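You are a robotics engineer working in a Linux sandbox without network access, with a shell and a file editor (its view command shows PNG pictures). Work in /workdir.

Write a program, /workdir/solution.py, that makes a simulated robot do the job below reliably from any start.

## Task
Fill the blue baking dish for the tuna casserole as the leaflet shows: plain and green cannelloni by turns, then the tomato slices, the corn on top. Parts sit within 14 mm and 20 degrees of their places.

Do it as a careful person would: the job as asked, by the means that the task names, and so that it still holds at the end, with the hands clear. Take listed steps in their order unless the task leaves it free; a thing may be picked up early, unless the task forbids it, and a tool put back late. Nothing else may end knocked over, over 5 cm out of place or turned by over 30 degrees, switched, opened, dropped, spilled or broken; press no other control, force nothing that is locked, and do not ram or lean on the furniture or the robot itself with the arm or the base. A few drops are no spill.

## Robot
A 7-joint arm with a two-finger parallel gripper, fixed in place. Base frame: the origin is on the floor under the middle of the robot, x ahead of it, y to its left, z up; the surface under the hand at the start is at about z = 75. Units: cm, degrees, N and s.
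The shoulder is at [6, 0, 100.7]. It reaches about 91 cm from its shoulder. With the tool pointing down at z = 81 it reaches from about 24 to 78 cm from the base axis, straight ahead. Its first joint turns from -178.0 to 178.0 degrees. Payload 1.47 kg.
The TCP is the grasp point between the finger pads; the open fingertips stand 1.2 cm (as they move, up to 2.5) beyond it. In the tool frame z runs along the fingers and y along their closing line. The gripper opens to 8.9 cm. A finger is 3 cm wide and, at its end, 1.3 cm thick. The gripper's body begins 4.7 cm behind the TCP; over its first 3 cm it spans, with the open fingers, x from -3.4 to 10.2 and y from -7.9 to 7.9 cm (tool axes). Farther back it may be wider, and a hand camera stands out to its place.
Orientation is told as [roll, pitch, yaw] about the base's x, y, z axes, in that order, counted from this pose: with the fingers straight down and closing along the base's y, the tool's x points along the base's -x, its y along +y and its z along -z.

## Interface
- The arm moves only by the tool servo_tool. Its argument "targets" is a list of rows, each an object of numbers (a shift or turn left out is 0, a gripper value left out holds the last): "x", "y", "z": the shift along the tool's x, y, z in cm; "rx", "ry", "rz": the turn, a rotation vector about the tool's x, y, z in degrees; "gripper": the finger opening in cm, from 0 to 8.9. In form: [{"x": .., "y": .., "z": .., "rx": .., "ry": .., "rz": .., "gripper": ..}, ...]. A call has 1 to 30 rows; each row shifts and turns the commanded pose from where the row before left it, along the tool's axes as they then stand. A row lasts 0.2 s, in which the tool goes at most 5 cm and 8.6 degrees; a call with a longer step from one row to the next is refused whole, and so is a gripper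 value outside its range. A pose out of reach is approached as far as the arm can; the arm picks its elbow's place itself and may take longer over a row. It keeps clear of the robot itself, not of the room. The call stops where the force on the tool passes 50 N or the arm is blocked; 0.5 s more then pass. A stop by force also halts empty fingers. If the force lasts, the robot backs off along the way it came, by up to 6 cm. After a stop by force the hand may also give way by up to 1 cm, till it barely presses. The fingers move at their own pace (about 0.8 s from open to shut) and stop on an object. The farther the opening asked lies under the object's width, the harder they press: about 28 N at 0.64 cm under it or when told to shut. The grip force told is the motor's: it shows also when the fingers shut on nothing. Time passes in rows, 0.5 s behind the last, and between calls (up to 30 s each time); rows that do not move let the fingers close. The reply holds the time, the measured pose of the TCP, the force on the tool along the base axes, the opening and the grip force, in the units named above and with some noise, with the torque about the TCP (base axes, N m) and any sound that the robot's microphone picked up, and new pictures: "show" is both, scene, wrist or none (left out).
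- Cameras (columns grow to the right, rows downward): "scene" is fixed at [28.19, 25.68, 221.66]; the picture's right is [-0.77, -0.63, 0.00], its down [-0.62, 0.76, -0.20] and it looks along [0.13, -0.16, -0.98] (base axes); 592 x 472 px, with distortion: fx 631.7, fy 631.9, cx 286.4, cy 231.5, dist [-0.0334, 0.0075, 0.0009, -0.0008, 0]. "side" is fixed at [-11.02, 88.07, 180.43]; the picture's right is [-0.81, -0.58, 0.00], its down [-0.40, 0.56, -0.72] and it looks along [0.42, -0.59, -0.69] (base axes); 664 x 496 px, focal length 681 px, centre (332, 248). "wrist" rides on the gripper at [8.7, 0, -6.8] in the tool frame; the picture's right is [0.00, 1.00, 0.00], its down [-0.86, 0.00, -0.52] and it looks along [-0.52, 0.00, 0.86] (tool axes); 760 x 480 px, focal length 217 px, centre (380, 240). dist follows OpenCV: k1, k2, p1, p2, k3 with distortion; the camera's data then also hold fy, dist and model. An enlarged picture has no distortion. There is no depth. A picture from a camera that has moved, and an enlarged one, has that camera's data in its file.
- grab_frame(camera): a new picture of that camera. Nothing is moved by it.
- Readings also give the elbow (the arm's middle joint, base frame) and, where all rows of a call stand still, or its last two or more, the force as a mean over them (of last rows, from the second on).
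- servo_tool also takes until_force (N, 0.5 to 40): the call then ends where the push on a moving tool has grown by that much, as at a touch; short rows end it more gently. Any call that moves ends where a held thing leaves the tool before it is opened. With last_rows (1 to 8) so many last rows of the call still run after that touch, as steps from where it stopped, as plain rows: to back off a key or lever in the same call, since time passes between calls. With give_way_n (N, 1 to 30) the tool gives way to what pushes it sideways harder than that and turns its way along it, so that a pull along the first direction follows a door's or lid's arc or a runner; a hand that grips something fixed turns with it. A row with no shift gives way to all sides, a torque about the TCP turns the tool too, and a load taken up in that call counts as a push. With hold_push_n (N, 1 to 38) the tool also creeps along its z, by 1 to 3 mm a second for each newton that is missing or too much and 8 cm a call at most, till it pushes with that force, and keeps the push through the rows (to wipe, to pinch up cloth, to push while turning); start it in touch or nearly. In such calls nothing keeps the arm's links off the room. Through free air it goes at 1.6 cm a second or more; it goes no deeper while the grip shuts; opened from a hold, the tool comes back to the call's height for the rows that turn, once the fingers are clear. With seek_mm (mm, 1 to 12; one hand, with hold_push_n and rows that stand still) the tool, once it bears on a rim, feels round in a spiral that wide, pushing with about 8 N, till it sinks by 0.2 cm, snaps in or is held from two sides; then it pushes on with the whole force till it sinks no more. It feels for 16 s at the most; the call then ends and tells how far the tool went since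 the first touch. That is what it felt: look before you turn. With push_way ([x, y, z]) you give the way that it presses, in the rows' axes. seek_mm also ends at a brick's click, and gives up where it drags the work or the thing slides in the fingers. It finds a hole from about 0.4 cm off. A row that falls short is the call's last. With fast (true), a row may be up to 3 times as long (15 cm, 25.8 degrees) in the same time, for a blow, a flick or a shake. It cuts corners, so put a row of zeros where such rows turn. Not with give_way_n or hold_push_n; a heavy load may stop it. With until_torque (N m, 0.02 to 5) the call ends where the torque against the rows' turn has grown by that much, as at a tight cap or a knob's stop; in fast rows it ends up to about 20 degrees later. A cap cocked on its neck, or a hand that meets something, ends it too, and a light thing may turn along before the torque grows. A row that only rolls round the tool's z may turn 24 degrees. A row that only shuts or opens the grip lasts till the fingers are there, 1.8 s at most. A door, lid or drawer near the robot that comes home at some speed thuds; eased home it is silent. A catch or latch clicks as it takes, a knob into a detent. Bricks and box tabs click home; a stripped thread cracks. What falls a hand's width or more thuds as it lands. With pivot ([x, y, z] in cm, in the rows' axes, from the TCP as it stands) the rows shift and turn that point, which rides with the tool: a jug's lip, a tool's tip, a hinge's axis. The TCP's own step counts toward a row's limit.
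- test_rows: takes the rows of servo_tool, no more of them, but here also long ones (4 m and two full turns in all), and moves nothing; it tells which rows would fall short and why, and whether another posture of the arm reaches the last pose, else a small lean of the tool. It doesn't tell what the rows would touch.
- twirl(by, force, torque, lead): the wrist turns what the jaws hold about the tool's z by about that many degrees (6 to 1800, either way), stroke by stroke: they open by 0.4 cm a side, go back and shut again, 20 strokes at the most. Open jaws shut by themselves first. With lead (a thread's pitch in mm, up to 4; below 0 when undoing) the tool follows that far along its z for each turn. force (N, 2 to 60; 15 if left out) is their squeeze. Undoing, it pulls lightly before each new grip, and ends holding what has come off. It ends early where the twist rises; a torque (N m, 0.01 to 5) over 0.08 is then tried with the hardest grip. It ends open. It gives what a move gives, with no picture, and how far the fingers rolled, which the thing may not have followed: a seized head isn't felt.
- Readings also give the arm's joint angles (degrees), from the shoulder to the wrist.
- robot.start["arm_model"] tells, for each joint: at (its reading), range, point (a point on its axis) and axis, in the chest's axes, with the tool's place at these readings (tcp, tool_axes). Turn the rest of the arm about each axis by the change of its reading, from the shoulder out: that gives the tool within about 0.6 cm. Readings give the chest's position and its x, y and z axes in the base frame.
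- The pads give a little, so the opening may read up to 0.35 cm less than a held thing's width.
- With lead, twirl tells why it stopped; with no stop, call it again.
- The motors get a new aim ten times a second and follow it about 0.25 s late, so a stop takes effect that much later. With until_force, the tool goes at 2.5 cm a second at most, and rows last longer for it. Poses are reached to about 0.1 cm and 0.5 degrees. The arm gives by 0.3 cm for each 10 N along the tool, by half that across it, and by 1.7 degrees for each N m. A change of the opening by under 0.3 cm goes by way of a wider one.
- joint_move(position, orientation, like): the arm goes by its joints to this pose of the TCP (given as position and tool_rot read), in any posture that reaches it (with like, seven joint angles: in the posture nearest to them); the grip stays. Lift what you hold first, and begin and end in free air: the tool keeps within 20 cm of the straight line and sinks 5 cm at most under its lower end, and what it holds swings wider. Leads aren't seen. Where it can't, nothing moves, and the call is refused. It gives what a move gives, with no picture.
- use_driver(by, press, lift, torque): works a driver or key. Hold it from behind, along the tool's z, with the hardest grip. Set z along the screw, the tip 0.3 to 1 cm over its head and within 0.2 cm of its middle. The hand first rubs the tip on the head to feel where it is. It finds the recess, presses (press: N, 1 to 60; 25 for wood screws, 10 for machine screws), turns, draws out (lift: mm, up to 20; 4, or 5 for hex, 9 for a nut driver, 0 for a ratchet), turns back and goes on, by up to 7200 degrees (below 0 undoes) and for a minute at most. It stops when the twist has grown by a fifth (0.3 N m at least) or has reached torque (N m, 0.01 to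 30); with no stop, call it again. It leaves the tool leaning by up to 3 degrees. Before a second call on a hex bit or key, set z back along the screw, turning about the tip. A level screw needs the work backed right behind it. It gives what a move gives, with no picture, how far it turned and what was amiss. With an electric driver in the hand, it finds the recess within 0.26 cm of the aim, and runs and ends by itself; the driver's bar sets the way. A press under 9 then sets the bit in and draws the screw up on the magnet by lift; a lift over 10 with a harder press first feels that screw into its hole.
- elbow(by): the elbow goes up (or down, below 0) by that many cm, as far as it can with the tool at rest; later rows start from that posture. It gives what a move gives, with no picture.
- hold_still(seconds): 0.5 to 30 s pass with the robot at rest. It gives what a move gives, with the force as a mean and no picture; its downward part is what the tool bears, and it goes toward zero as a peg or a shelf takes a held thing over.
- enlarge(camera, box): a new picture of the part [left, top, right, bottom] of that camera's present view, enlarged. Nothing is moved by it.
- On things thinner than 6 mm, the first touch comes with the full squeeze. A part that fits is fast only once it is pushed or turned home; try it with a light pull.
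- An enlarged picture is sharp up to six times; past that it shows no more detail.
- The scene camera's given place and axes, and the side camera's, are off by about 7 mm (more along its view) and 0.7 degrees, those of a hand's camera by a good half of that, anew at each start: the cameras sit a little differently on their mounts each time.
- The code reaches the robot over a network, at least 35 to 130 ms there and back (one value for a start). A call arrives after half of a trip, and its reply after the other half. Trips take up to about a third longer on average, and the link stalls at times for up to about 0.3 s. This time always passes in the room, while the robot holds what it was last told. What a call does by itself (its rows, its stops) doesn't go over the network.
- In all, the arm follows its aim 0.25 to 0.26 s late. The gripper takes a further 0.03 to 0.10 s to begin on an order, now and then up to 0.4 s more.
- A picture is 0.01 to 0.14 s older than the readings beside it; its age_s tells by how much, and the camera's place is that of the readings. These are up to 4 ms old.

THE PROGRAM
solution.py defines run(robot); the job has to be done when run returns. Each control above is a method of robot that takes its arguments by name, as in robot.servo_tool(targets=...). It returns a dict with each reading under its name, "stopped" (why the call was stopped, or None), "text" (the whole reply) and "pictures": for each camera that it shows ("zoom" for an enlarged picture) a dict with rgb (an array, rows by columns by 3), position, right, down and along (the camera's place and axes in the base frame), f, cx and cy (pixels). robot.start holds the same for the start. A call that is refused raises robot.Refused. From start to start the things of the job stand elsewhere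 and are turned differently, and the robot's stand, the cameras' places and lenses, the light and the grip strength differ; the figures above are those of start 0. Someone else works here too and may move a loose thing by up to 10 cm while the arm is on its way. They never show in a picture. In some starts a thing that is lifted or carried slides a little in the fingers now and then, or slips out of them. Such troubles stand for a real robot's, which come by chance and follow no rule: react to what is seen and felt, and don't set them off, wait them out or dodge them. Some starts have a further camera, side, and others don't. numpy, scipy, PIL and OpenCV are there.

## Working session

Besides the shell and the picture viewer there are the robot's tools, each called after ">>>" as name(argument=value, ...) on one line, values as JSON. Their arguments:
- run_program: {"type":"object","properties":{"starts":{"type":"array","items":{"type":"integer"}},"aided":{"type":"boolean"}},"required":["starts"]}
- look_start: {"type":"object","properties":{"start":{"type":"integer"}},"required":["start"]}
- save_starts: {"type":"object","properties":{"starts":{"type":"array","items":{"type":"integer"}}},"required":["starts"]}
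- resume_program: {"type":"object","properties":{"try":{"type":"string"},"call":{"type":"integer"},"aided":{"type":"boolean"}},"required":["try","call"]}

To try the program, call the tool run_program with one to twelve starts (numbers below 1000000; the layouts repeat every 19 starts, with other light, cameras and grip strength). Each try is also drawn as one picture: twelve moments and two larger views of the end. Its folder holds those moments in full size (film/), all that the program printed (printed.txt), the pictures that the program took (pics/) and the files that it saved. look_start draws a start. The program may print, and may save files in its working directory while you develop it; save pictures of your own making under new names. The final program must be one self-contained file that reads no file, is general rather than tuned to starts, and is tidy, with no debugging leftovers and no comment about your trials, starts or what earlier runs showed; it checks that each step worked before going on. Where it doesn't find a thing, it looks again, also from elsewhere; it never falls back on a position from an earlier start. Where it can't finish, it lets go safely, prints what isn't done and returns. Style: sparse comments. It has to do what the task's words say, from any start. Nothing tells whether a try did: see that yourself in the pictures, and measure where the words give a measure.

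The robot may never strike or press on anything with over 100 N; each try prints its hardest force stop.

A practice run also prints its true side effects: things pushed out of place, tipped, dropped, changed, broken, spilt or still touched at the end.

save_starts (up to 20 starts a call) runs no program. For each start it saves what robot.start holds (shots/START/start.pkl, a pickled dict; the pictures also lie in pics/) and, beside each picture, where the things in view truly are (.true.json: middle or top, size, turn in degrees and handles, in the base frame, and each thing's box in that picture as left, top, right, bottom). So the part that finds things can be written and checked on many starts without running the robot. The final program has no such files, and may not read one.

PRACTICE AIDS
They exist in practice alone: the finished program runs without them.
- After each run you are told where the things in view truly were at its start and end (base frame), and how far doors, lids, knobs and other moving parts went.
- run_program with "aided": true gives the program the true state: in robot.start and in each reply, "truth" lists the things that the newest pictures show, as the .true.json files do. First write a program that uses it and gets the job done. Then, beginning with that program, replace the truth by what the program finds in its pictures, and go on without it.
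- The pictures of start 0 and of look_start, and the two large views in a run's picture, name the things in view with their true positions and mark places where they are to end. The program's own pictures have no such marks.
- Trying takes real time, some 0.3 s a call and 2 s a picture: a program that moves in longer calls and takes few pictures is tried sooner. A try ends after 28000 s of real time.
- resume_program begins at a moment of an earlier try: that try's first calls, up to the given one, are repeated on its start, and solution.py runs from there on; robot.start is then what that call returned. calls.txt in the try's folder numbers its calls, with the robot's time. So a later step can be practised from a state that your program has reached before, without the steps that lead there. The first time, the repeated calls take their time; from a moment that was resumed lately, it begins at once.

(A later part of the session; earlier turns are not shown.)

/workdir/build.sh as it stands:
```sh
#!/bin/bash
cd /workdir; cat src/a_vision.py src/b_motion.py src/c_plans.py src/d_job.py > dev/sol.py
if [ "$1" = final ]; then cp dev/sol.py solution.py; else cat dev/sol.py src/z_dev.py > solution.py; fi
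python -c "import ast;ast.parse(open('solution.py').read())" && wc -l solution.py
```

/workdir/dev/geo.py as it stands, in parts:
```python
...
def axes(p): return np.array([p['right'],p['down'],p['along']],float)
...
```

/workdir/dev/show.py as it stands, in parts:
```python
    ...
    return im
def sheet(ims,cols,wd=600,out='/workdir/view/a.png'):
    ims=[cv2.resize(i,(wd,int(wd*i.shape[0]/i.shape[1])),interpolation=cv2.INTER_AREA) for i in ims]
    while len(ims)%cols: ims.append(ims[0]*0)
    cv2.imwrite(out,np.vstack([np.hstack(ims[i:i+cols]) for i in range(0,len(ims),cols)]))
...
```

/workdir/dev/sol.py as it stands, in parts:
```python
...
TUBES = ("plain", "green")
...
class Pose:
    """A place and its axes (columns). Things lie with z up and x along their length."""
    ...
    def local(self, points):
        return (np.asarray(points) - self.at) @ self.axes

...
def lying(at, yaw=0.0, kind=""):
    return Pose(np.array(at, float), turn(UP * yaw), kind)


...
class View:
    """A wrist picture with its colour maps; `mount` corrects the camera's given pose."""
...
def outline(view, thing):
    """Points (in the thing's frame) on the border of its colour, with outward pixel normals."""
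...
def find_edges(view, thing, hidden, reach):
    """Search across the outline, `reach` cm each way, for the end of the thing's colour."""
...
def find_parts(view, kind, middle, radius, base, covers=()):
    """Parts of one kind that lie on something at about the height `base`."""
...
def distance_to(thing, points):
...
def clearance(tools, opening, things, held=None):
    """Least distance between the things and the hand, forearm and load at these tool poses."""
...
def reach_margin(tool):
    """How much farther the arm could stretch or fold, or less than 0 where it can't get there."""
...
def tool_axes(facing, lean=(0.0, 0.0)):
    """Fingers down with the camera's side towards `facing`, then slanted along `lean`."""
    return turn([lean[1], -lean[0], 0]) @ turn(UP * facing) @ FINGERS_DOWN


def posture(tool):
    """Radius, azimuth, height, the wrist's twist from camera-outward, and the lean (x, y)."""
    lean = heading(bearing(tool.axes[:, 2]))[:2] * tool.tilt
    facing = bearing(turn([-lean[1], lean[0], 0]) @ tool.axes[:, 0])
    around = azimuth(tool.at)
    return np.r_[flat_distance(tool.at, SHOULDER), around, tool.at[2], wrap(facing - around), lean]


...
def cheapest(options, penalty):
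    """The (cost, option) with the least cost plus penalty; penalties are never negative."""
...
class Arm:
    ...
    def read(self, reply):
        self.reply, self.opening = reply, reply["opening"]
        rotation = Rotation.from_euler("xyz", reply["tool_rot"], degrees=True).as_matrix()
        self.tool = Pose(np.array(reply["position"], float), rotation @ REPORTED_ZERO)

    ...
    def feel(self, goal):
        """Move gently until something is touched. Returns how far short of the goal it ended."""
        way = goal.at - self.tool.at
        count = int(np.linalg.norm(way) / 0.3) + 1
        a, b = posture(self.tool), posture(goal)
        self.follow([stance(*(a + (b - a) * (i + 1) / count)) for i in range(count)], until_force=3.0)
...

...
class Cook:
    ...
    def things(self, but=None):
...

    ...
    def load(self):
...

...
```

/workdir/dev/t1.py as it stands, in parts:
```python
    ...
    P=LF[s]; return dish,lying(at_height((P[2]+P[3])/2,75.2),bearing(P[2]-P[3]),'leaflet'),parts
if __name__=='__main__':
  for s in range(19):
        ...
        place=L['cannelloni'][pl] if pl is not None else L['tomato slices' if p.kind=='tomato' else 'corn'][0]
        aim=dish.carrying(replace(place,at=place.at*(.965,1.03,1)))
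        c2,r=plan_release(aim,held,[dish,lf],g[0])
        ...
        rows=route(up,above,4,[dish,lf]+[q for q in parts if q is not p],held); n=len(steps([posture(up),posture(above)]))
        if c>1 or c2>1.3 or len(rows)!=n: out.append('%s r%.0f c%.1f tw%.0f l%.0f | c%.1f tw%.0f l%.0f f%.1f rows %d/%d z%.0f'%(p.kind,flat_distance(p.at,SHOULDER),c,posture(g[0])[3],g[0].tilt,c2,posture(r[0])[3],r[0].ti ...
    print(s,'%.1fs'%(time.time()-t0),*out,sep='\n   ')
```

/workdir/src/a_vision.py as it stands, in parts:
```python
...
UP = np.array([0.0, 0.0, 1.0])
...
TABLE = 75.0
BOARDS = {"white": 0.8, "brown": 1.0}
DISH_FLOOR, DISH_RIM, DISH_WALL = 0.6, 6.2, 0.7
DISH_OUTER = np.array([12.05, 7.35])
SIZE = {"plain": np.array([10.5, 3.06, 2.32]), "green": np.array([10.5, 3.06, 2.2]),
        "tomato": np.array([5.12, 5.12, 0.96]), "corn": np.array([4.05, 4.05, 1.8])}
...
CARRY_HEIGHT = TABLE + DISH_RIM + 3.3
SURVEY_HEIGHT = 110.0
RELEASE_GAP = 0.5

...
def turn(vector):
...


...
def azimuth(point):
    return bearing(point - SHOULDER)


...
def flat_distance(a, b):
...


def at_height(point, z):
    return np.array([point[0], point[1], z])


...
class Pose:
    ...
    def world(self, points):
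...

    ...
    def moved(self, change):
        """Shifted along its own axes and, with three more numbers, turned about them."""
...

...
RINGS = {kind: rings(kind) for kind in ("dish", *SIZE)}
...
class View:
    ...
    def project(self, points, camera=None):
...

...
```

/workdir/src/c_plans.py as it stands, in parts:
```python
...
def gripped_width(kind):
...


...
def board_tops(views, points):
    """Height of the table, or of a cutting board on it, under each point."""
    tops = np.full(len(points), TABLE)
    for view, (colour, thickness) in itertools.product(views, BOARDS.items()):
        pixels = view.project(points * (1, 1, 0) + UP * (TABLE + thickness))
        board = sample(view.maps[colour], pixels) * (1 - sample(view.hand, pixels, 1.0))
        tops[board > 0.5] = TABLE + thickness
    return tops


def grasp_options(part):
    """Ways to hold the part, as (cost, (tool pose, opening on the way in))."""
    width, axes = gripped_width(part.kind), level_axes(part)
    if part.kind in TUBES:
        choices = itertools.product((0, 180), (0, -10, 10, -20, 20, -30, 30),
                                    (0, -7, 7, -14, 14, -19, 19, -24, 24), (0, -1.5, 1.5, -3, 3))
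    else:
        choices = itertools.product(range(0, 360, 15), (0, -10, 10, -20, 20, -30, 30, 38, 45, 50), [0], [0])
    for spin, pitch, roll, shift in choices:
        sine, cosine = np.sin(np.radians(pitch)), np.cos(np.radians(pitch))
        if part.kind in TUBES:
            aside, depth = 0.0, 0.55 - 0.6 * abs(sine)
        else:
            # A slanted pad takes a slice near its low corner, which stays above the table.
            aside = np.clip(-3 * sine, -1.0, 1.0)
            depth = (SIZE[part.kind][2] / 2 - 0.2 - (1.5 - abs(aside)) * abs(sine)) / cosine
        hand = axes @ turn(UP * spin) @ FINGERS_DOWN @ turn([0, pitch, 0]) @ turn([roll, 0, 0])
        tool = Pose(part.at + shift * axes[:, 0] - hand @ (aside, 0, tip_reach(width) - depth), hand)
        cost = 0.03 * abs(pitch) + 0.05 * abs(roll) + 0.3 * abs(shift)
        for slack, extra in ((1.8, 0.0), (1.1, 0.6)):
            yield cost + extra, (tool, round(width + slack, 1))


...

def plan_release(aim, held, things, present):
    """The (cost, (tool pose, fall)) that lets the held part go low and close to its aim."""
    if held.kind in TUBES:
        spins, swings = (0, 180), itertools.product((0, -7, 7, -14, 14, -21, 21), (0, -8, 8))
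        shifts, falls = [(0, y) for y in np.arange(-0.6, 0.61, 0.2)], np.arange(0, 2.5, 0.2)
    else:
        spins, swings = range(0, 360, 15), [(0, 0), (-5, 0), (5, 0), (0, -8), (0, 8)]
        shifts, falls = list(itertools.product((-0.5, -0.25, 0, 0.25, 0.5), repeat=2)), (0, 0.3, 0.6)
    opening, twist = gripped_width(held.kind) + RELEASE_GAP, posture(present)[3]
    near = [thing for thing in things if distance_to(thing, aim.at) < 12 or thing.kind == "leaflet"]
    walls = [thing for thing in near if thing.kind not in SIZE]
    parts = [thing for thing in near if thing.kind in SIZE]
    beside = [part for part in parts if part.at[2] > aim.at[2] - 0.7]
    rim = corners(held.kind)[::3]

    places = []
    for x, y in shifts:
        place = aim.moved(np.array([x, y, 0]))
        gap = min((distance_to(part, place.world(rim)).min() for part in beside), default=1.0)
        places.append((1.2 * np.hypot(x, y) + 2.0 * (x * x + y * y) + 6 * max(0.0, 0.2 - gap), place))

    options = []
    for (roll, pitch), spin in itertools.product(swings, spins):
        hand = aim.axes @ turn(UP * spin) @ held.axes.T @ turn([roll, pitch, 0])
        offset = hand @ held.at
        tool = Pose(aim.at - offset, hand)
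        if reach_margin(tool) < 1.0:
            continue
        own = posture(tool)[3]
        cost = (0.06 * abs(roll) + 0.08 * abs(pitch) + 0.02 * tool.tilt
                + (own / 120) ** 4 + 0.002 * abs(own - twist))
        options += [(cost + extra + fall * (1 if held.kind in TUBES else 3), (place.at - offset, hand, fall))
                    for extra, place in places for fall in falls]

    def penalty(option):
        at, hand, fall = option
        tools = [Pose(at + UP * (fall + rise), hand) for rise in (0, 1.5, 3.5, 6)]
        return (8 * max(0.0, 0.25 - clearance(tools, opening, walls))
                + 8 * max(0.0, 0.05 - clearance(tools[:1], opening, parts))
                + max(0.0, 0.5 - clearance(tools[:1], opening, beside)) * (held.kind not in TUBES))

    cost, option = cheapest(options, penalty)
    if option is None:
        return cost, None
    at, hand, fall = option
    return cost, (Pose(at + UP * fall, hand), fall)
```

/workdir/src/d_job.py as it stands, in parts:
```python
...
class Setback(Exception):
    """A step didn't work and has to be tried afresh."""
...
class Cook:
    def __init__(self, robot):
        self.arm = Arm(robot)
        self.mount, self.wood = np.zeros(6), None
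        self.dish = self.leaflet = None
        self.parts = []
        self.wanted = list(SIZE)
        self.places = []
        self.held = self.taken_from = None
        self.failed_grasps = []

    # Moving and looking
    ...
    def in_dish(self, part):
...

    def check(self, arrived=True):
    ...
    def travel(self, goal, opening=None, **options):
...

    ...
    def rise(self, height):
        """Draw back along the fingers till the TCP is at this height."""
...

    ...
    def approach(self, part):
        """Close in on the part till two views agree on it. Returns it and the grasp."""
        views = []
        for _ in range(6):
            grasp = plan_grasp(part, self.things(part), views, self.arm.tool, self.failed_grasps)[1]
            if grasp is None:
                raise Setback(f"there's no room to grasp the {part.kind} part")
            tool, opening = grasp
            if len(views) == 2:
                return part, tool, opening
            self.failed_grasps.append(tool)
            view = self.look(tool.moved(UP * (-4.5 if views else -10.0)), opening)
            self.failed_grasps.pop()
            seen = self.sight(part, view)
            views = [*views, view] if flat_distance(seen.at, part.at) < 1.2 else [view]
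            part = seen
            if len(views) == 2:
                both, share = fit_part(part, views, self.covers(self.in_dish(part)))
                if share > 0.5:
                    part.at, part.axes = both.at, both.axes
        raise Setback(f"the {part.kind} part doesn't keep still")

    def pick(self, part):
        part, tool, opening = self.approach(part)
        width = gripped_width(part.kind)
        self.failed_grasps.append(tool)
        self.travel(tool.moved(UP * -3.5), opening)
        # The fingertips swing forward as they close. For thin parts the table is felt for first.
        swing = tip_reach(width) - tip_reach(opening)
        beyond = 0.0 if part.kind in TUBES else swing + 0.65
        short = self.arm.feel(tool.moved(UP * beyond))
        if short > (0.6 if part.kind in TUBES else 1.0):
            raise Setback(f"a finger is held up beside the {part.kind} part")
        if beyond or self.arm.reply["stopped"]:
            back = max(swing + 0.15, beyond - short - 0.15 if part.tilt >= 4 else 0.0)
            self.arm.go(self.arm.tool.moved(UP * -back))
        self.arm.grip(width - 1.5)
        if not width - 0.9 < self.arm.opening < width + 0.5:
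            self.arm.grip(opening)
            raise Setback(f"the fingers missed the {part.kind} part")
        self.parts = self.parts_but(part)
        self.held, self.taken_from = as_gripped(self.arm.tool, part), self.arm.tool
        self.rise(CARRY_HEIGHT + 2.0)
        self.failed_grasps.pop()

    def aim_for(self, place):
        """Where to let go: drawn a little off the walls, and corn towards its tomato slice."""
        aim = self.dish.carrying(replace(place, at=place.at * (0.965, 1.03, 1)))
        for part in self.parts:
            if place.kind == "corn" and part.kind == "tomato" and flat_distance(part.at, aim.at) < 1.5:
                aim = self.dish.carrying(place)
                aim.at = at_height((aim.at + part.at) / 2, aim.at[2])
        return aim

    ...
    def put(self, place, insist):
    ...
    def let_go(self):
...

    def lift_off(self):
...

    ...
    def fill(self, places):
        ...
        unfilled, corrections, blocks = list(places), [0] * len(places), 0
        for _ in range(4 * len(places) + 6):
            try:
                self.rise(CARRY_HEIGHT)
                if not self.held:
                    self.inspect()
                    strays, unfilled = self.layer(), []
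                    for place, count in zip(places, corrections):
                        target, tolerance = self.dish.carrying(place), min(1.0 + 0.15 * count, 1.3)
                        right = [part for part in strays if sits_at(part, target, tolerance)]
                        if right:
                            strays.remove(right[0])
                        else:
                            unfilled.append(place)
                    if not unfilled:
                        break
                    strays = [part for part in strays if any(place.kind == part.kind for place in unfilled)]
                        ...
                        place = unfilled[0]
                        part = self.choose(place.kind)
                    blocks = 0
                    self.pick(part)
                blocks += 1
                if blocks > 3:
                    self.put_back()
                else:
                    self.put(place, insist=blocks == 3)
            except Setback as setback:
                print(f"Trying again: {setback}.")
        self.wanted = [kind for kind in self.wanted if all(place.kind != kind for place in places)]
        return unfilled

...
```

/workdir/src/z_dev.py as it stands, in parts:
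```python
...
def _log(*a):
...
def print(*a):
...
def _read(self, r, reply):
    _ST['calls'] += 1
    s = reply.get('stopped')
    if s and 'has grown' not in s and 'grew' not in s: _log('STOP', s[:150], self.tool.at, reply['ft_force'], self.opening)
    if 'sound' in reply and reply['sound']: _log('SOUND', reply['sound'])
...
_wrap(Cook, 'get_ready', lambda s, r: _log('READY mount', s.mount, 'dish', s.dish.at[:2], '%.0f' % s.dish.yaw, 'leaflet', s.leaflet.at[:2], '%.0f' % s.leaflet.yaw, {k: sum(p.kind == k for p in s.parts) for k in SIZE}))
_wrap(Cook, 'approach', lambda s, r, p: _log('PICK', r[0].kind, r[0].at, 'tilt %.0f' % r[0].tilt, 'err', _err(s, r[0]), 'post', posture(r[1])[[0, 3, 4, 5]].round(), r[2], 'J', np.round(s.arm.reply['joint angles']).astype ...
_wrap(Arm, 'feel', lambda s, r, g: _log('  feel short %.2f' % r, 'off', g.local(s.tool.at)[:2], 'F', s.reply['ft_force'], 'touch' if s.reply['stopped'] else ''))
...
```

```bash
cd /workdir && grep -v "no room" runs/008_start14/log.txt | cut -c1-190 | head -90
```

```text
   28 #17 READY mount [-0.13 -0.4  -0.52 -0.4  -0.03 -0.02] dish [48.38 -5.13] -85 leaflet [66.88  1.87] -97 {'plain': 4, 'green': 3, 'tomato': 6, 'corn': 6}
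   36 #19 SEE
   43 #23 PICK plain [34.23 11.09 77.11] tilt 10 err [-0.1   0.06  0.08] yaw -1 tilt 10/11 post [30. 55.  3. 10.] 4.9 J [ -7 -25  28 163  26  38 -75]
   48 #26   feel short -0.11 off [ 0.04 -0.08] F [-1.1, 0.8, -0.3] 
   49 #27   grip 1.60 -> 3.11 27.6 F [0.4, -0.4, 0.8]
   55 #30   held change [-0.18  0.08  0.04] 0 share 0.92
   55 #30   over: dish [ 0.14  0.14 -0.02] yaw 1 tilt 0/0 | held [ 0.08  0.1  -0.04] yaw 0 tilt 7/10
   57 #32 PUT [-8.75  0.  ] at [-7.84  0.    1.8 ] tilt 7 fall 0.0 held [0.16 0.08 1.77] post [42.  2. -1.  7.]
   63 #33 STOP stopped in row 27: the force on the tool changed by as much as was asked; the commanded pose now lies on the row's line, as far along as the tool got [47.52  2.51 78.86] [-0.2
   63 #33   feel short 0.79 off [-0.   -0.09] F [-0.2, 0.1, 0.4] touch
   64 #34   grip 3.61 -> 3.60 0.0 F [0.2, -1.0, -0.1]
   68 #37 SEE p0.9,-0.1,0.1/0(0.9)
   80 #43 PICK green [45.49 16.36 77.19] tilt 1 err [0.08 0.05 0.04] yaw -1 tilt 1/0 post [ 41. -22.  -0.  14.] 4.2 J [-10  -7  39 154 118   8 -91]
   88 #46   feel short 0.07 off [-0.04  0.04] F [0.1, -1.3, 0.3] 
   89 #47   grip 1.60 -> 3.18 28.1 F [0.5, 0.3, 1.3]
   93 #50   held change [-0.04  0.07  0.03] 1 share 0.95
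   93 #50   over: dish [ 0.14  0.12 -0.03] yaw 0 tilt 0/0 | held [ 0.05  0.06 -0.05] yaw -1 tilt 1/1
   95 #52 PUT [-5.25  0.  ] at [-4.47 -0.    3.  ] tilt 0 fall 1.2 held [1.59 0.06 1.95] post [41.  7. -1. 14.]
  100 #53   feel short -0.06 off [-0.16 -0.14] F [-0.1, 0.0, -0.6] 
  101 #54   grip 3.68 -> 3.64 0.3 F [0.3, 0.3, 0.5]
  104 #57 SEE p1.0,-0.1,0.2/1(0.9) g1.1,-0.1,0.2/0(1.0)
  113 #61 PICK green [48.04 -1.04 77.08] tilt 1 err [ 0.22  0.12 -0.36] yaw -1 tilt 1/0 post [45.  6. -2. 24.] 4.9 J [-30  15  17 125  24  52 -34]
  120 #64 STOP stopped in row 12: the force on the tool changed by as much as was asked; the commanded pose now lies on the row's line, as far along as the tool got [51.2  -1.48 79.06] [-1.0
  120 #64   feel short 0.17 off [ 0.11 -0.18] F [-1.0, -0.5, 1.4] touch
  122 #66   grip 1.60 -> 2.70 28.1 F [0.7, -0.3, 1.9]
  123 #67 STOP stopped in row 3: the held thing left the tool; the commanded pose is now the measured one [51.4  -2.71 81.77] [0.7, 0.4, 0.5] 1.62
  123 #67 >> Trying again: the green part slipped out.
  126 #70 SEE p0.9,-0.0,0.2/1(0.9) g1.1,-0.2,0.2/1(1.1)
  136 #74 PICK green [47.89 -1.07 76.97] tilt 1 err [ 0.18  0.1  -0.23] yaw -1 tilt 1/0 post [ 42.   5. -11.  13.] 4.9 J [-27   9  13 131  27  51 -38]
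  142 #77 STOP stopped in row 12: the force on the tool changed by as much as was asked; the commanded pose now lies on the row's line, as far along as the tool got [48.41 -1.64 79.53] [0.5,
  142 #77   feel short 0.66 off [ 0.03 -0.04] F [0.5, 0.1, -0.8] touch
  142 #77 >> Trying again: a finger is held up beside the green part.
  146 #80 SEE p0.9,-0.1,0.2/0(0.9) g1.1,-0.2,0.1/1(1.1)
  154 #84 PICK plain [37.87 20.93 77.22] tilt 0 err [ 0.07  0.08 -0.02] yaw 0 tilt 0/0 post [ 38. -32.   0.   0.] 4.9 J [  0  -5  34 146   4  38  30]
  159 #87   feel short 0.06 off [0.14 0.03] F [-0.6, 0.1, 0.1] 
  161 #88   grip 1.60 -> 3.06 27.9 F [0.2, -0.4, -0.1]
  167 #91   held change [-0.06  0.07  0.02] 0 share 0.94
  167 #91   over: dish [0.14 0.12 0.  ] yaw 0 tilt 0/0 | held [ 0.11  0.06 -0.08] yaw 0 tilt 0/0
  169 #93 PUT [-1.75  0.  ] at [-1.09 -0.    3.8 ] tilt 0 fall 2.0 held [-0.1   0.07  1.95] post [43. 11.  0. -0.]
  174 #94   feel short -0.06 off [-0.09 -0.05] F [1.0, -1.0, -0.5] 
  175 #95   grip 3.56 -> 3.55 0.0 F [-0.4, -0.1, -0.3]
  179 #98 SEE p0.9,-0.0,0.2/0(0.9) g1.1,-0.2,0.2/1(1.1) p0.7,-0.1,0.1/1(0.7)
  185 #102 PICK green [51.64 20.94 77.22] tilt 0 err [ 0.04  0.07 -0.02] yaw 0 tilt 0/0 post [ 50. -23.   0.   0.] 4.9 J [  0  18  26 120 -11  45  30]
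  191 #105   feel short -0.00 off [-0.05  0.01] F [1.0, 0.6, 0.1] 
  192 #106   grip 1.60 -> 3.08 27.8 F [0.5, -0.2, 0.5]
  197 #109   held change [-0.04  0.07 -0.01] 1 share 0.94
  197 #109   over: dish [ 0.13  0.14 -0.  ] yaw 0 tilt 0/0 | held [0.05 0.09 0.04] yaw 0 tilt 0/0
  200 #111 PUT [1.75 0.  ] at [2.09 0.   3.8 ] tilt 0 fall 2.0 held [0.1  0.07 1.89] post [43. 15.  0.  0.]
  204 #112   feel short 0.14 off [-0.04  0.  ] F [0.1, -0.3, -0.2] 
  205 #113   grip 3.58 -> 3.61 0.0 F [0.3, -0.3, -1.0]
  208 #116 SEE p0.9,-0.1,0.2/1(0.9) g1.1,-0.2,0.1/1(1.1) p0.7,-0.1,0.1/0(0.6) g0.9,-0.1,0.1/1(1.0)
  216 #120 PICK plain [37.88 27.11 77.23] tilt 1 err [ 0.07  0.1  -0.03] yaw -0 tilt 1/0 post [ 42. -39.   0.   0.] 4.9 J [ -1   3  42 138  -4  39  41]
  221 #123   feel short 0.10 off [-0.07 -0.1 ] F [0.6, -0.2, 0.5] 
  223 #124   grip 1.60 -> 3.09 26.9 F [0.2, 0.0, 1.0]
  228 #127   held change [ 0.01  0.08 -0.03] 0 share 0.95
  228 #127   over: dish [0.41 0.18 0.  ] yaw 1 tilt 0/0 | held [0.17 0.09 0.01] yaw 0 tilt 0/0
  230 #129 PUT [5.25 0.  ] at [ 5.07 -0.    3.6 ] tilt 0 fall 1.8 held [0.03 0.08 2.06] post [44. 19. -0. -0.]
  235 #130 STOP stopped in row 20: the force on the tool changed by as much as was asked; the commanded pose now lies on the row's line, as far along as the tool got [ 49.22 -10.02  80.77] [
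  235 #130   feel short 0.11 off [ 0.04 -0.08] F [-0.8, 0.1, -0.4] touch
  236 #131   grip 3.59 -> 3.62 0.1 F [-0.1, -0.6, 0.1]
  240 #134 SEE p0.9,-0.0,0.2/0(0.9) g1.1,-0.2,0.1/0(1.1) p0.7,-0.1,0.1/1(0.6) g0.9,-0.0,0.3/3(1.0) p0.8,0.3,-1.4/5(0.7)
  246 #136 SEE p0.9,-0.1,0.1/1(0.9) g1.1,-0.2,0.1/1(1.1) p0.7,-0.1,0.1/1(0.6) g0.9,-0.1,0.0/0(1.0) p0.8,0.4,-1.4/3(0.7)
  251 #138 SEE p1.0,-0.1,0.2/1(0.9) g1.1,-0.2,0.1/0(1.1) p0.7,-0.1,0.1/0(0.6) g0.9,-0.1,0.1/0(1.0) p0.7,0.3,-1.0/3(0.7)
  258 #142 PICK green [43.15 34.4  76.22] tilt 0 err [ 0.04  0.11 -0.02] yaw -0 tilt 0/0 post [ 51. -37.   0.   0.] 4.9 J [  4  23  41 118 -21  46  52]
  263 #145   feel short 0.05 off [0.17 0.12] F [0.6, -0.2, 0.5] 
  265 #146   grip 1.60 -> 3.09 27.8 F [0.0, -0.5, 0.5]
  273 #149   held change [-0.08  0.1  -0.01] 0 share 0.94
  273 #149   over: dish [0.16 0.15 0.02] yaw 0 tilt 0/0 | held [0.17 0.04 0.02] yaw -0 tilt 7/6
  275 #151 PUT [8.75 0.  ] at [ 7.84 -0.    2.6 ] tilt 0 fall 0.8 held [-0.08  0.1   1.97] post [45. 22.  0. -0.]
  280 #152 STOP stopped in row 20: the force on the tool changed by as much as was asked; the commanded pose now lies on the row's line, as far along as the tool got [ 49.37 -12.94  81.05] [
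  280 #152   feel short 1.48 off [0.1  0.12] F [0.2, 0.0, 1.1] touch
  281 #153 >> Trying again: something is in the way in the dish.
  283 #155   held change [ 0.04 -0.03  0.02] 0 share 0.94
  283 #155   over: dish [0.36 0.23 0.  ] yaw 1 tilt 0/0 | held [ 0.15  0.05 -0.01] yaw 0 tilt 0/0
  286 #157 PUT [8.75 0.  ] at [ 8.04 -0.    3.  ] tilt 7 fall 1.2 held [-0.12  0.06  1.95] post [46. 23.  1. -7.]
  291 #158 STOP stopped in row 20: the force on the tool changed by as much as was asked; the commanded pose now lies on the row's line, as far along as the tool got [ 49.67 -12.85  81.19] [
  291 #158   feel short 1.26 off [0.02 0.14] F [-0.4, 0.5, 0.1] touch
  292 #159 >> Trying again: something is in the way in the dish.
  295 #161   held change [ 0.01  0.   -0.02] 0 share 0.94
  295 #161   over: dish [0.13 0.15 0.02] yaw 0 tilt 0/0 | held [ 0.15  0.07 -0.06] yaw -1 tilt 7/6
  297 #163 PUT [8.75 0.  ] at [ 7.84 -0.    2.6 ] tilt 0 fall 0.8 held [-0.13  0.07  1.97] post [45. 22.  0. -0.]
  302 #164 STOP stopped in row 20: the force on the tool changed by as much as was asked; the commanded pose now lies on the row's line, as far along as the tool got [ 49.14 -12.95  80.99] [
  302 #164   feel short 1.42 off [-0.13  0.08] F [0.0, -0.2, -0.1] touch
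  303 #165   grip 3.59 -> 3.59 0.1 F [0.1, 0.8, 0.3]
  306 #168 SEE p1.0,-0.1,0.2/1(0.9) g1.1,-0.2,0.1/0(1.1) p0.7,-0.1,0.1/1(0.6) g0.7,-0.0,0.3/2(0.8) p0.7,0.4,-1.3/2(0.6) g0.7,-0.2,-2.0/2(0.4)
  311 #170 SEE p0.9,-0.0,0.2/1(0.9) g1.1,-0.2,0.1/0(1.1) p0.7,-0.1,0.1/0(0.6) g0.7,0.0,0.3/3(0.8) p0.7,0.4,-1.3/2(0.6) g0.7,-0.2,-1.9/3(0.4)
  317 #172 SEE p0.9,-0.1,0.2/0(0.9) g1.1,-0.2,0.1/0(1.1) p0.7,-0.1,0.1/1(0.6) g0.7,-0.0,0.3/3(0.8) p0.7,0.4,-1.3/2(0.6) g0.6,-0.2,-1.9/2(0.4)
  321 #174 SEE p1.0,-0.0,0.2/1(0.9) g1.1,-0.2,0.1/0(1.1) p0.7,-0.1,0.1/1(0.6) g0.7,-0.0,0.3/2(0.8) p0.7,0.3,-1.1/3(0.6) g0.6,-0.2,-1.9/3(0.4)
  325 #176 SEE p0.9,-0.1,0.1/0(0.9) g1.0,-0.2,0.1/0(1.1) p0.6,-0.1,0.1/1(0.6) g0.7,-0.0,0.3/3(0.8) p0.7,0.4,-1.3/3(0.6) g0.7,-0.1,-2.0/1(0.4)
  330 #178 SEE p0.9,-0.1,0.2/1(0.9) g1.1,-0.2,0.1/0(1.1) p0.7,-0.1,0.1/1(0.6) g0.7,-0.0,0.4/3(0.8) p0.7,0.4,-1.2/3(0.6) g0.6,-0.2,-1.8/2(0.4)
```

```bash
cd /workdir/dev && cat > lk.py <<'E'
from sol import *
import pickle,json,glob,sys,os
np.set_printoptions(precision=2,suppress=True,linewidth=200)
KN={'plain':'plain','spina':'green','tomat':'tomato','corn ':'corn','blue ':'dish'}
COL={'plain':(255,255,160),'corn':(255,190,0),'green':(0,200,0),'tomato':(255,0,0),'dish':(0,60,255),'white':(190,190,190),'brown':(110,60,30)}
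def rundir(r): return glob.glob(f'/workdir/runs/*{r}')[-1] if not os.path.isdir(str(r)) else r
def looks(r): return pickle.load(open(rundir(r)+'/looks.pkl','rb'))
def getview(r,L):
    f=rundir(r)+'/pics/%03d_wrist'%L['call']; p=json.load(open(f+'.json')); p['rgb']=cv2.imread(f+'.png')[...,::-1]
    w=View(p,Pose(L['p'],L['R']),L['opening'],L['mount'],L['wood']); w.things=[Pose(a,x,k) for k,a,x in L['things']]; w.truth=L['truth']; w.call=L['call']
    w.held=L['held'] and Pose(L['held'][1],L['held'][2],L['held'][0]); return w
def at(r,call): return getview(r,[L for L in looks(r) if L['call']<=call][-1])
def classes(w):
    o=sum(w.maps[k][...,None]*np.array(c) for k,c in COL.items()); o=o*(1-.6*w.hand[...,None])+w.hand[...,None]*(60,0,60)
    return np.clip(o,0,255).astype(np.uint8)[...,::-1].copy()
def draw(w,things=(),z=2,cls=False,box=None,edges=False):
    im=cv2.resize(classes(w) if cls else w.rgb.astype(np.uint8)[...,::-1].copy(),None,fx=z,fy=z,interpolation=cv2.INTER_CUBIC)
    P=lambda p: tuple(np.int32(np.round((np.clip(p,-99,9999)+.5)*z-.5)))
    for t in things:
        if t.kind=='leaflet': continue
        for p in outline(w,t)[1]: cv2.circle(im,P(p),1,(255,0,255),-1)
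        if edges:
            for p in find_edges(w,t,w.hand,.25)[1]: cv2.circle(im,P(p),1,(255,255,0),-1)
    if box: im=im[box[1]*z:box[3]*z,box[0]*z:box[2]*z].copy()
    cv2.putText(im,str(w.call),(4,20),0,.7,(255,0,255),2)
    return im
def sheet(ims,cols,wd=700,out='/workdir/view/a.png'):
    ims=[cv2.resize(i,(wd,int(wd*ims[0].shape[0]/ims[0].shape[1])),interpolation=cv2.INTER_AREA) for i in ims]
    while len(ims)%cols: ims.append(ims[0]*0)
    cv2.imwrite(out,np.vstack([np.hstack(ims[i:i+cols]) for i in range(0,len(ims),cols)]))
def truths(w):
    out=[]
    for t in w.truth or []:
        k=KN.get(t['name'][:5])
        if not k: continue
        p=lying(t['centre'],t['yaw']+(90 if k in TUBES else 0),k); p.t=t
        if k=='dish': p.at[2]=75
        out.append(p)
    return out
if __name__=='__main__':
    r=sys.argv[1]; ws=[at(r,int(c)) for c in sys.argv[2:]]
    sheet([draw(w,w.things) for w in ws],min(len(ws),3 if len(ws)>4 else 2),600 if len(ws)>4 else 760)
E
python - <<'E'
from lk import *
w=at('008_start14',168); print(w.call); d=w.things[0]
ps=[p for k in TUBES for p in find_parts(w,k,d.at,17,75.6,[replace(d,kind='rim')])]
for p in ps: print(p.kind,d.local(p.at))
b=(220,0,540,240)
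sheet([draw(w,ps,3,box=b,edges=True),draw(w,[t for t in truths(w) if t.kind in TUBES],3,True,box=b)],2,800)
E
```

```text
167
plain [-1.09 -0.14  1.88]
plain [-7.81 -0.1   1.98]
plain [5.92 0.31 0.76]
green [-4.19 -0.28  1.91]
green [ 2.64 -0.09  1.81]
```

View /workdir/view/a.png

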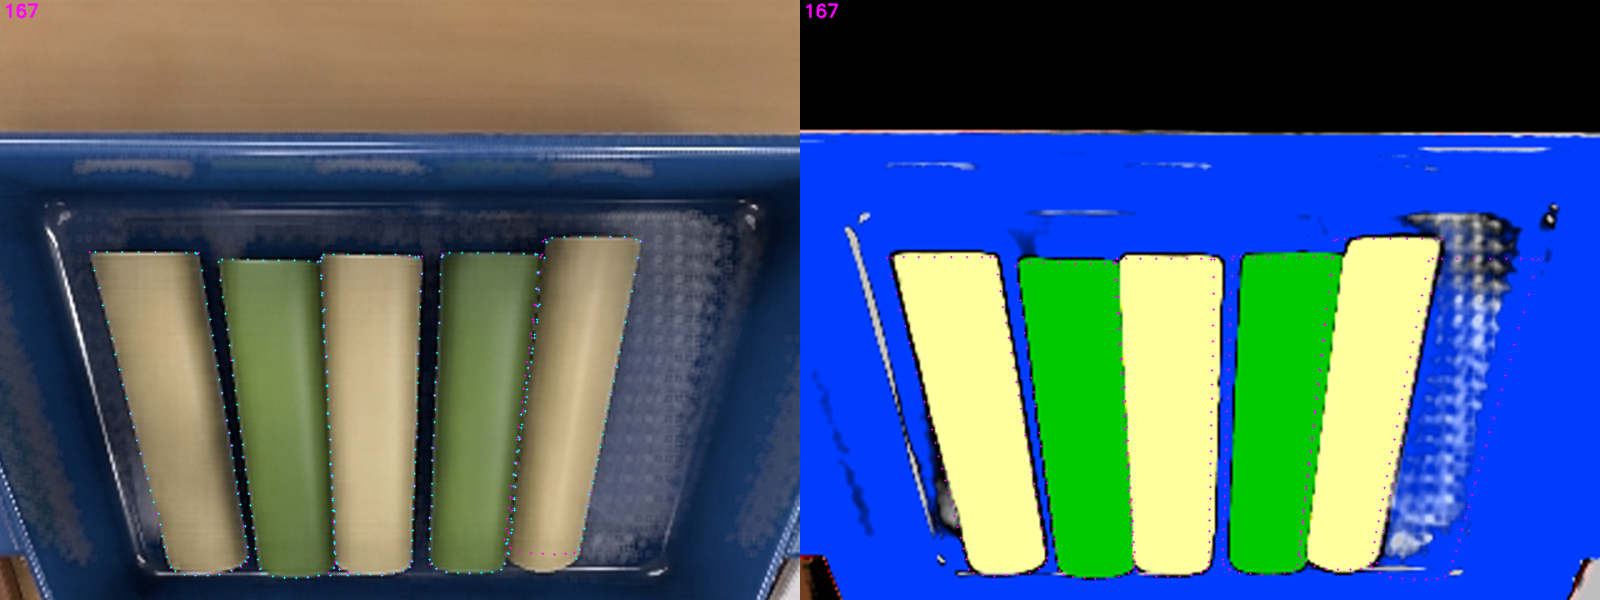

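```bash
cd /workdir/dev && ls ../runs/008_start14/pics | grep png | tr '\n' ' '; sed -n '160,170p' ../runs/008_start14/calls.txt | cut -c1-200; python -c "
from lk import *
print([L['call'] for L in looks('008_start14')])
w=at('008_start14',168); print([(t.kind,t.at,t.t['tilt']) for t in truths(w) if t.kind in TUBES])"; md5sum ../runs/008_start14/pics/1[3-7]*png
```

```text
000_scene.png 000_side.png 000_wrist.png 005_wrist.png 007_wrist.png 010_wrist.png 012_wrist.png 015_wrist.png 017_wrist.png 020_wrist.png 023_wrist.png 025_wrist.png 028_wrist.png 037_wrist.png 045_wrist.png 048_wrist.png 051_wrist.png 053_wrist.png 062_wrist.png 071_wrist.png 074_wrist.png 076_wrist.png 087_wrist.png 090_wrist.png 092_wrist.png 099_wrist.png 102_wrist.png 104_wrist.png 112_wrist.png 121_wrist.png 123_wrist.png 125_wrist.png 133_wrist.png 141_wrist.png 144_wrist.png 146_wrist.png 154_wrist.png 162_wrist.png 164_wrist.png 167_wrist.png 169_wrist.png 171_wrist.png 179_wrist.png 186_wrist.png 192_wrist.png 200_wrist.png 202_wrist.png 205_wrist.png 207_wrist.png 209_wrist.png 212_wrist.png 214_wrist.png 216_wrist.png 218_wrist.png 221_wrist.png 223_wrist.png 225_wrist.png 227_wrist.png 230_wrist.png 232_wrist.png 234_wrist.png 236_wrist.png 238_wrist.png 160 294.8 s servo_tool
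161 296.4 s servo_tool
162 297.2 s servo_tool
163 301.8 s servo_tool
164 303.0 s servo_tool
165 304.4 s servo_tool
166 305.7 s servo_tool
167 306.4 s servo_tool
168 310.1 s servo_tool
169 310.8 s servo_tool
170 315.8 s servo_tool
[4, 6, 8, 10, 12, 14, 16, 18, 20, 22, 29, 36, 38, 40, 42, 49, 56, 58, 60, 69, 71, 73, 79, 81, 83, 90, 97, 99, 101, 108, 115, 117, 119, 126, 133, 135, 137, 139, 141, 148, 154, 160, 167, 169, 171, 173, 175, 177, 179, 181, 183, 185, 187, 189, 191, 193, 195, 197, 199, 201]
[('plain', array([ 49.2, -10.5,  77.1]), 41), ('green', array([ 49. , -13.5,  77.1]), 43), ('plain', array([48.1, -3.9, 76.8]), 0), ('green', array([48.5, -7.5, 76.8]), 0), ('plain', array([47.5,  2.8, 76.8]), 0), ('green', array([47.7, -0.9, 76.8]), 0)]
baa71550f970919642016253d5b98403  ../runs/008_start14/pics/133_wrist.png
db4ff1cd2ff23f67d1b761a58c1f5186  ../runs/008_start14/pics/141_wrist.png
ed7f5cc545087eaf578fe563bfc7627e  ../runs/008_start14/pics/144_wrist.png
095ee0ac932d7c62d5790c4a0fa9d4f1  ../runs/008_start14/pics/146_wrist.png
fe126bab5af1873a426c96e1bc5faef3  ../runs/008_start14/pics/154_wrist.png
a22a2b228d72ad5fd66a02d868d79c90  ../runs/008_start14/pics/162_wrist.png
879a388b05969539219cf9df8a0eaec7  ../runs/008_start14/pics/164_wrist.png
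86f385f8db841b49251dbc300bbb7d62  ../runs/008_start14/pics/167_wrist.png
7617efe9539babb88d8f7f4ca1ea8615  ../runs/008_start14/pics/169_wrist.png
06f9c4c381825a1bb7e051f0239d7629  ../runs/008_start14/pics/171_wrist.png
7efa1a1e6c4753fc855b3e840f89686f  ../runs/008_start14/pics/179_wrist.png
```

```bash
cd /workdir && python - <<'E'
def sub(p,*pairs):
    s=open(p).read()
    for a,b in pairs:
        assert s.count(a)==1,(p,a,s.count(a))
        s=s.replace(a,b)
    open(p,'w').write(s)
open('dev/sub.py','w').write('''def sub(p,*pairs):
    p='/workdir/src/'+p; s=open(p).read()
    for a,b in pairs:
        assert s.count(a)==1,(p,a,s.count(a))
        s=s.replace(a,b)
    open(p,'w').write(s)
def between(p,a,b,new):
    p='/workdir/src/'+p; s=open(p).read(); i=s.index(a); j=s.index(b,i) if b else len(s)
    open(p,'w').write(s[:i]+new+s[j:])
''')
sub('dev/lk.py',("""def looks(r): return pickle.load(open(rundir(r)+'/looks.pkl','rb'))""","""def looks(r):
    L=pickle.load(open(rundir(r)+'/looks.pkl','rb')); F=sorted(glob.glob(rundir(r)+'/pics/*_wrist.png'),key=lambda f:int(os.path.basename(f).split('_')[0]))[1:]
    for l,f in zip(L,F): l['file']=f[:-4]
    return L"""),("f=rundir(r)+'/pics/%03d_wrist'%L['call']","f=L['file']"))
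E
cd dev && python - <<'E'
from sub import *
sub('a_vision.py',('DISH_WALL = 0.6, 6.2, 0.7','DISH_WALL = 0.6, 6.2, 0.6'),('RELEASE_GAP = 0.5','RELEASE_GAP = 0.45'))
between('c_plans.py','def plan_release',None,'''def plan_release(aim, held, things, present):
    """The (cost, (tool pose, fall)) that lets the held part go low and close to its aim."""
    tube = held.kind in TUBES
    if tube:
        spins, swings = (0, 180), itertools.product((0, -4, 4, -7, 7, -10, 10), (0, -7, 7))
        shifts, falls = [(0, y) for y in np.arange(-0.75, 0.8, 0.15)], np.arange(0, 2.5, 0.2)
        girth = RINGS[held.kind][0] * (0, 1, 1)
        girth = np.vstack([girth[::4] + (x, 0, 0) for x in (-3.5, 3.5)])
    else:
        spins, swings = range(0, 360, 15), [(0, 0), (-5, 0), (5, 0), (0, -8), (0, 8)]
        shifts, falls = list(itertools.product((-0.5, -0.25, 0, 0.25, 0.5), repeat=2)), (0, 0.3, 0.6)
        girth = RINGS[held.kind][0][::2] * (1, 1, 0)
    opening, twist = gripped_width(held.kind) + RELEASE_GAP, posture(present)[3]
    near = [thing for thing in things if distance_to(thing, aim.at) < 12 or thing.kind == "leaflet"]
    walls = [thing for thing in near if thing.kind not in SIZE]
    parts = [thing for thing in near if thing.kind in SIZE]
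    beside = [part for part in parts if part.at[2] > aim.at[2] - 0.7]

    places = []
    for x, y in shifts:
        place = aim.moved(np.array([x, y, 0]))
        gap = min((distance_to(part, at_level(place.world(girth), part.at[2])).min() for part in beside),
                  default=1.0)
        places.append((2 * np.hypot(x, y) + 4 * (x * x + y * y) + 12 * max(0.0, 0.2 - gap), place))

    options = []
    for (roll, pitch), spin in itertools.product(swings, spins):
        hand = aim.axes @ turn(UP * spin) @ held.axes.T @ turn([roll, pitch, 0])
        offset = hand @ held.at
        tool = Pose(aim.at - offset, hand)
        if reach_margin(tool) < 1.0:
            continue
        own = posture(tool)[3]
        cost = (0.01 * (roll ** 2 + pitch ** 2) + 0.02 * tool.tilt
                + (own / 120) ** 4 + 0.002 * abs(own - twist))
        options += [(cost + extra + fall * (0.5 if tube else 3), (place.at - offset, hand, fall))
                    for extra, place in places for fall in falls]

    def penalty(option):
        at, hand, fall = option
        tools = [Pose(at + UP * (fall + rise), hand) for rise in (0, 1.5, 3.5, 6)]
        return (8 * max(0.0, 0.1 - clearance(tools, opening, walls))
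                + 8 * max(0.0, (-0.1 if tube else 0.05) - clearance(tools[:1], opening, parts))
                + (0.0 if tube else max(0.0, 0.5 - clearance(tools[:1], opening, beside))))

    cost, option = cheapest(options, penalty)
    if option is None:
        return cost, None
    at, hand, fall = option
    return cost, (Pose(at + UP * fall, hand), fall)
''')
sub('c_plans.py',('at_level(place.world(girth), part.at[2])','at_height(place.world(girth), part.at[2])'),
 ('pixels = view.project(points * (1, 1, 0) + UP * (TABLE + thickness))','pixels = view.project(at_height(points, TABLE + thickness))'),
 ('aside, depth = 0.0, 0.55 - 0.6 * abs(sine)','aside, depth = 0.0, 0.5 - 0.6 * abs(sine)'))
sub('a_vision.py',('''def at_height(point, z):
    return np.array([point[0], point[1], z])''','''def at_height(points, z):
    return np.asarray(points) * (1, 1, 0) + UP * z'''))
sub('d_job.py',('(0.965, 1.03, 1)','(0.96 if place.kind in TUBES else 0.975, 1.03, 1)'),
 ('min(1.0 + 0.15 * count, 1.3)','min(1.15 + 0.1 * count, 1.35)'),
 ('''        self.held = self.taken_from = None
''','''        self.held = self.taken_from = None
        self.cleared = []
'''),
 ('''        self.failed_grasps.pop()

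    def aim_for''','''        self.failed_grasps.pop()
        if part.tilt < 4 and tool.tilt < 4 and not self.in_dish(part):
            self.cleared.append(lying(part.at, part.yaw, part.kind))

    def held_askew(self):
        """Whether the hand had to lean so much for the part that it is better gripped anew."""
        up = self.held.axes[:, 2]
        return abs(up[1]) > np.sin(np.radians(8)) or abs(up[0]) > np.sin(np.radians(22))

    def park(self):
        """Set the part down where another has lain. Returns whether there was such a place."""
        tube = self.held.kind in TUBES
        options = []
        for spot in self.cleared:
            if (spot.kind in TUBES or not tube) and all(distance_to(thing, spot.at) > 3.0 for thing in self.things()):
                aim = replace(spot.moved(UP * (SIZE[self.held.kind][2] - SIZE[spot.kind][2]) / 2), kind=self.held.kind)
                cost, release = plan_release(aim, self.held, self.things(), self.arm.tool)
                if release and reach_margin(Pose(aim.at, tool_axes(azimuth(aim.at)))) > 4:
                    options.append((cost + 0.03 * flat_distance(aim.at, self.arm.tool.at), aim, release[0]))
        if not options:
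            return False
        _, aim, tool = min(options, key=lambda option: option[0])
        self.travel(Pose(tool.at + UP * 6, tool.axes))
        short = self.arm.feel(Pose(tool.at - UP * 0.6, tool.axes))
        self.check()
        if short > 1.8:
            self.cleared = [spot for spot in self.cleared if flat_distance(spot.at, aim.at) > 1]
            self.lift_off()
            raise Setback("the spot on the table isn't free")
        self.let_go()
        self.parts.append(aim)
        self.rise(CARRY_HEIGHT + 2.0)
        return True

    def aim_for'''),
 ('''                else:
                    self.put(place, insist=blocks == 3)''','''                elif not (self.held_askew() and self.park()):
                    self.put(place, insist=blocks == 3)'''))
sub('z_dev.py',("'has grown' not in s and 'grew' not in s","'as much as was asked' not in s"),
 ("np.round(s.arm.reply['joint angles']).astype(int)))","np.round(s.arm.reply['joint angles']).astype(int), 'E', np.round(s.arm.reply['elbow']).astype(int)))\n_wrap(Cook, 'park', lambda s, r: _log('PARK', r))"))
E
cd .. && ./build.sh && cd dev && sed -i 's/if c>1 or c2>1.3 or len(rows)!=n:/if c>1.5 or g[0].tilt>10 or c2>1.5 or max(x.at[2] for x in rows)>92:/; s/(.965,1.03,1)/(.96,1.03,1)/' t1.py && python t1.py | awk '/^[0-9]/{printf "\n%s",$0;next}{printf "%s;",$0}' | sed 's/  */ /g'
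```

```text
1320 solution.py

0 2.1s; green r66 c1.0 tw-73 l10 | c1.1 tw11 l11 f0.0 rows 11/11 z88;
1 2.4s; green r73 c0.4 tw19 l10 | c1.0 tw-13 l11 f0.0 rows 12/12 z88;
2 4.2s; corn r86 c1.4 tw6 l45 | c0.9 tw11 l45 f0.0 rows 17/12 z90; corn r70 c3.3 tw84 l50 | c1.1 tw42 l50 f0.0 rows 11/9 z89; corn r79 c1.5 tw41 l38 | c0.8 tw41 l38 f0.0 rows 11/9 z87;
3 2.4s;
4 2.3s;
5 2.3s;
6 3.1s;
7 3.7s;
8 5.1s; green r39 c2.5 tw-12 l0 | c0.9 tw18 l4 f0.0 rows 6/6 z87; corn r77 c0.6 tw1 l20 | c0.4 tw-2 l20 f0.0 rows 13/12 z87;
9 3.1s; green r79 c2.5 tw73 l19 | c0.5 tw5 l19 f0.0 rows 17/17 z87; corn r76 c0.6 tw-2 l20 | c0.4 tw3 l20 f0.0 rows 11/11 z87;
10 7.7s; plain r64 c1.5 tw44 l19 | c4.3 tw-21 l15 f2.2 rows 14/14 z87; green r70 c3.0 tw51 l27 | c4.3 tw-7 l23 f0.6 rows 16/16 z87;
11 3.3s; corn r77 c1.8 tw55 l45 | c0.9 tw42 l45 f0.0 rows 10/11 z87;
12 6.7s; green r78 c1.4 tw-78 l19 | c4.2 tw-29 l15 f2.2 rows 12/12 z87; corn r60 c1.3 tw60 l30 | c0.7 tw49 l30 f0.0 rows 10/10 z87;
13 9.9s; green r78 c0.8 tw-8 l20 | c1.2 tw-6 l20 f0.4 rows 11/11 z88; plain r59 c2.1 tw-53 l26 | c5.0 tw-21 l17 f2.2 rows 6/6 z87; green r79 c1.2 tw-41 l30 | c1.6 tw-7 l30 f0.0 rows 10/10 z87; plain r57 c2.5 tw-39 l26 | c0.5 tw-24 l26 f0.0 rows 4/4 z87;
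14 3.2s;
15 3.0s; green r77 c1.2 tw84 l14 | c0.9 tw-67 l18 f0.0 rows 27/27 z87; green r73 c1.7 tw-29 l10 | c1.3 tw-64 l11 f0.0 rows 11/11 z88; corn r78 c1.0 tw22 l20 | c0.4 tw20 l20 f0.0 rows 6/6 z87;
16 3.1s;
17 3.4s; green r65 c1.6 tw-51 l31 | c1.6 tw26 l32 f0.6 rows 14/12 z89;
18 2.6s;
```

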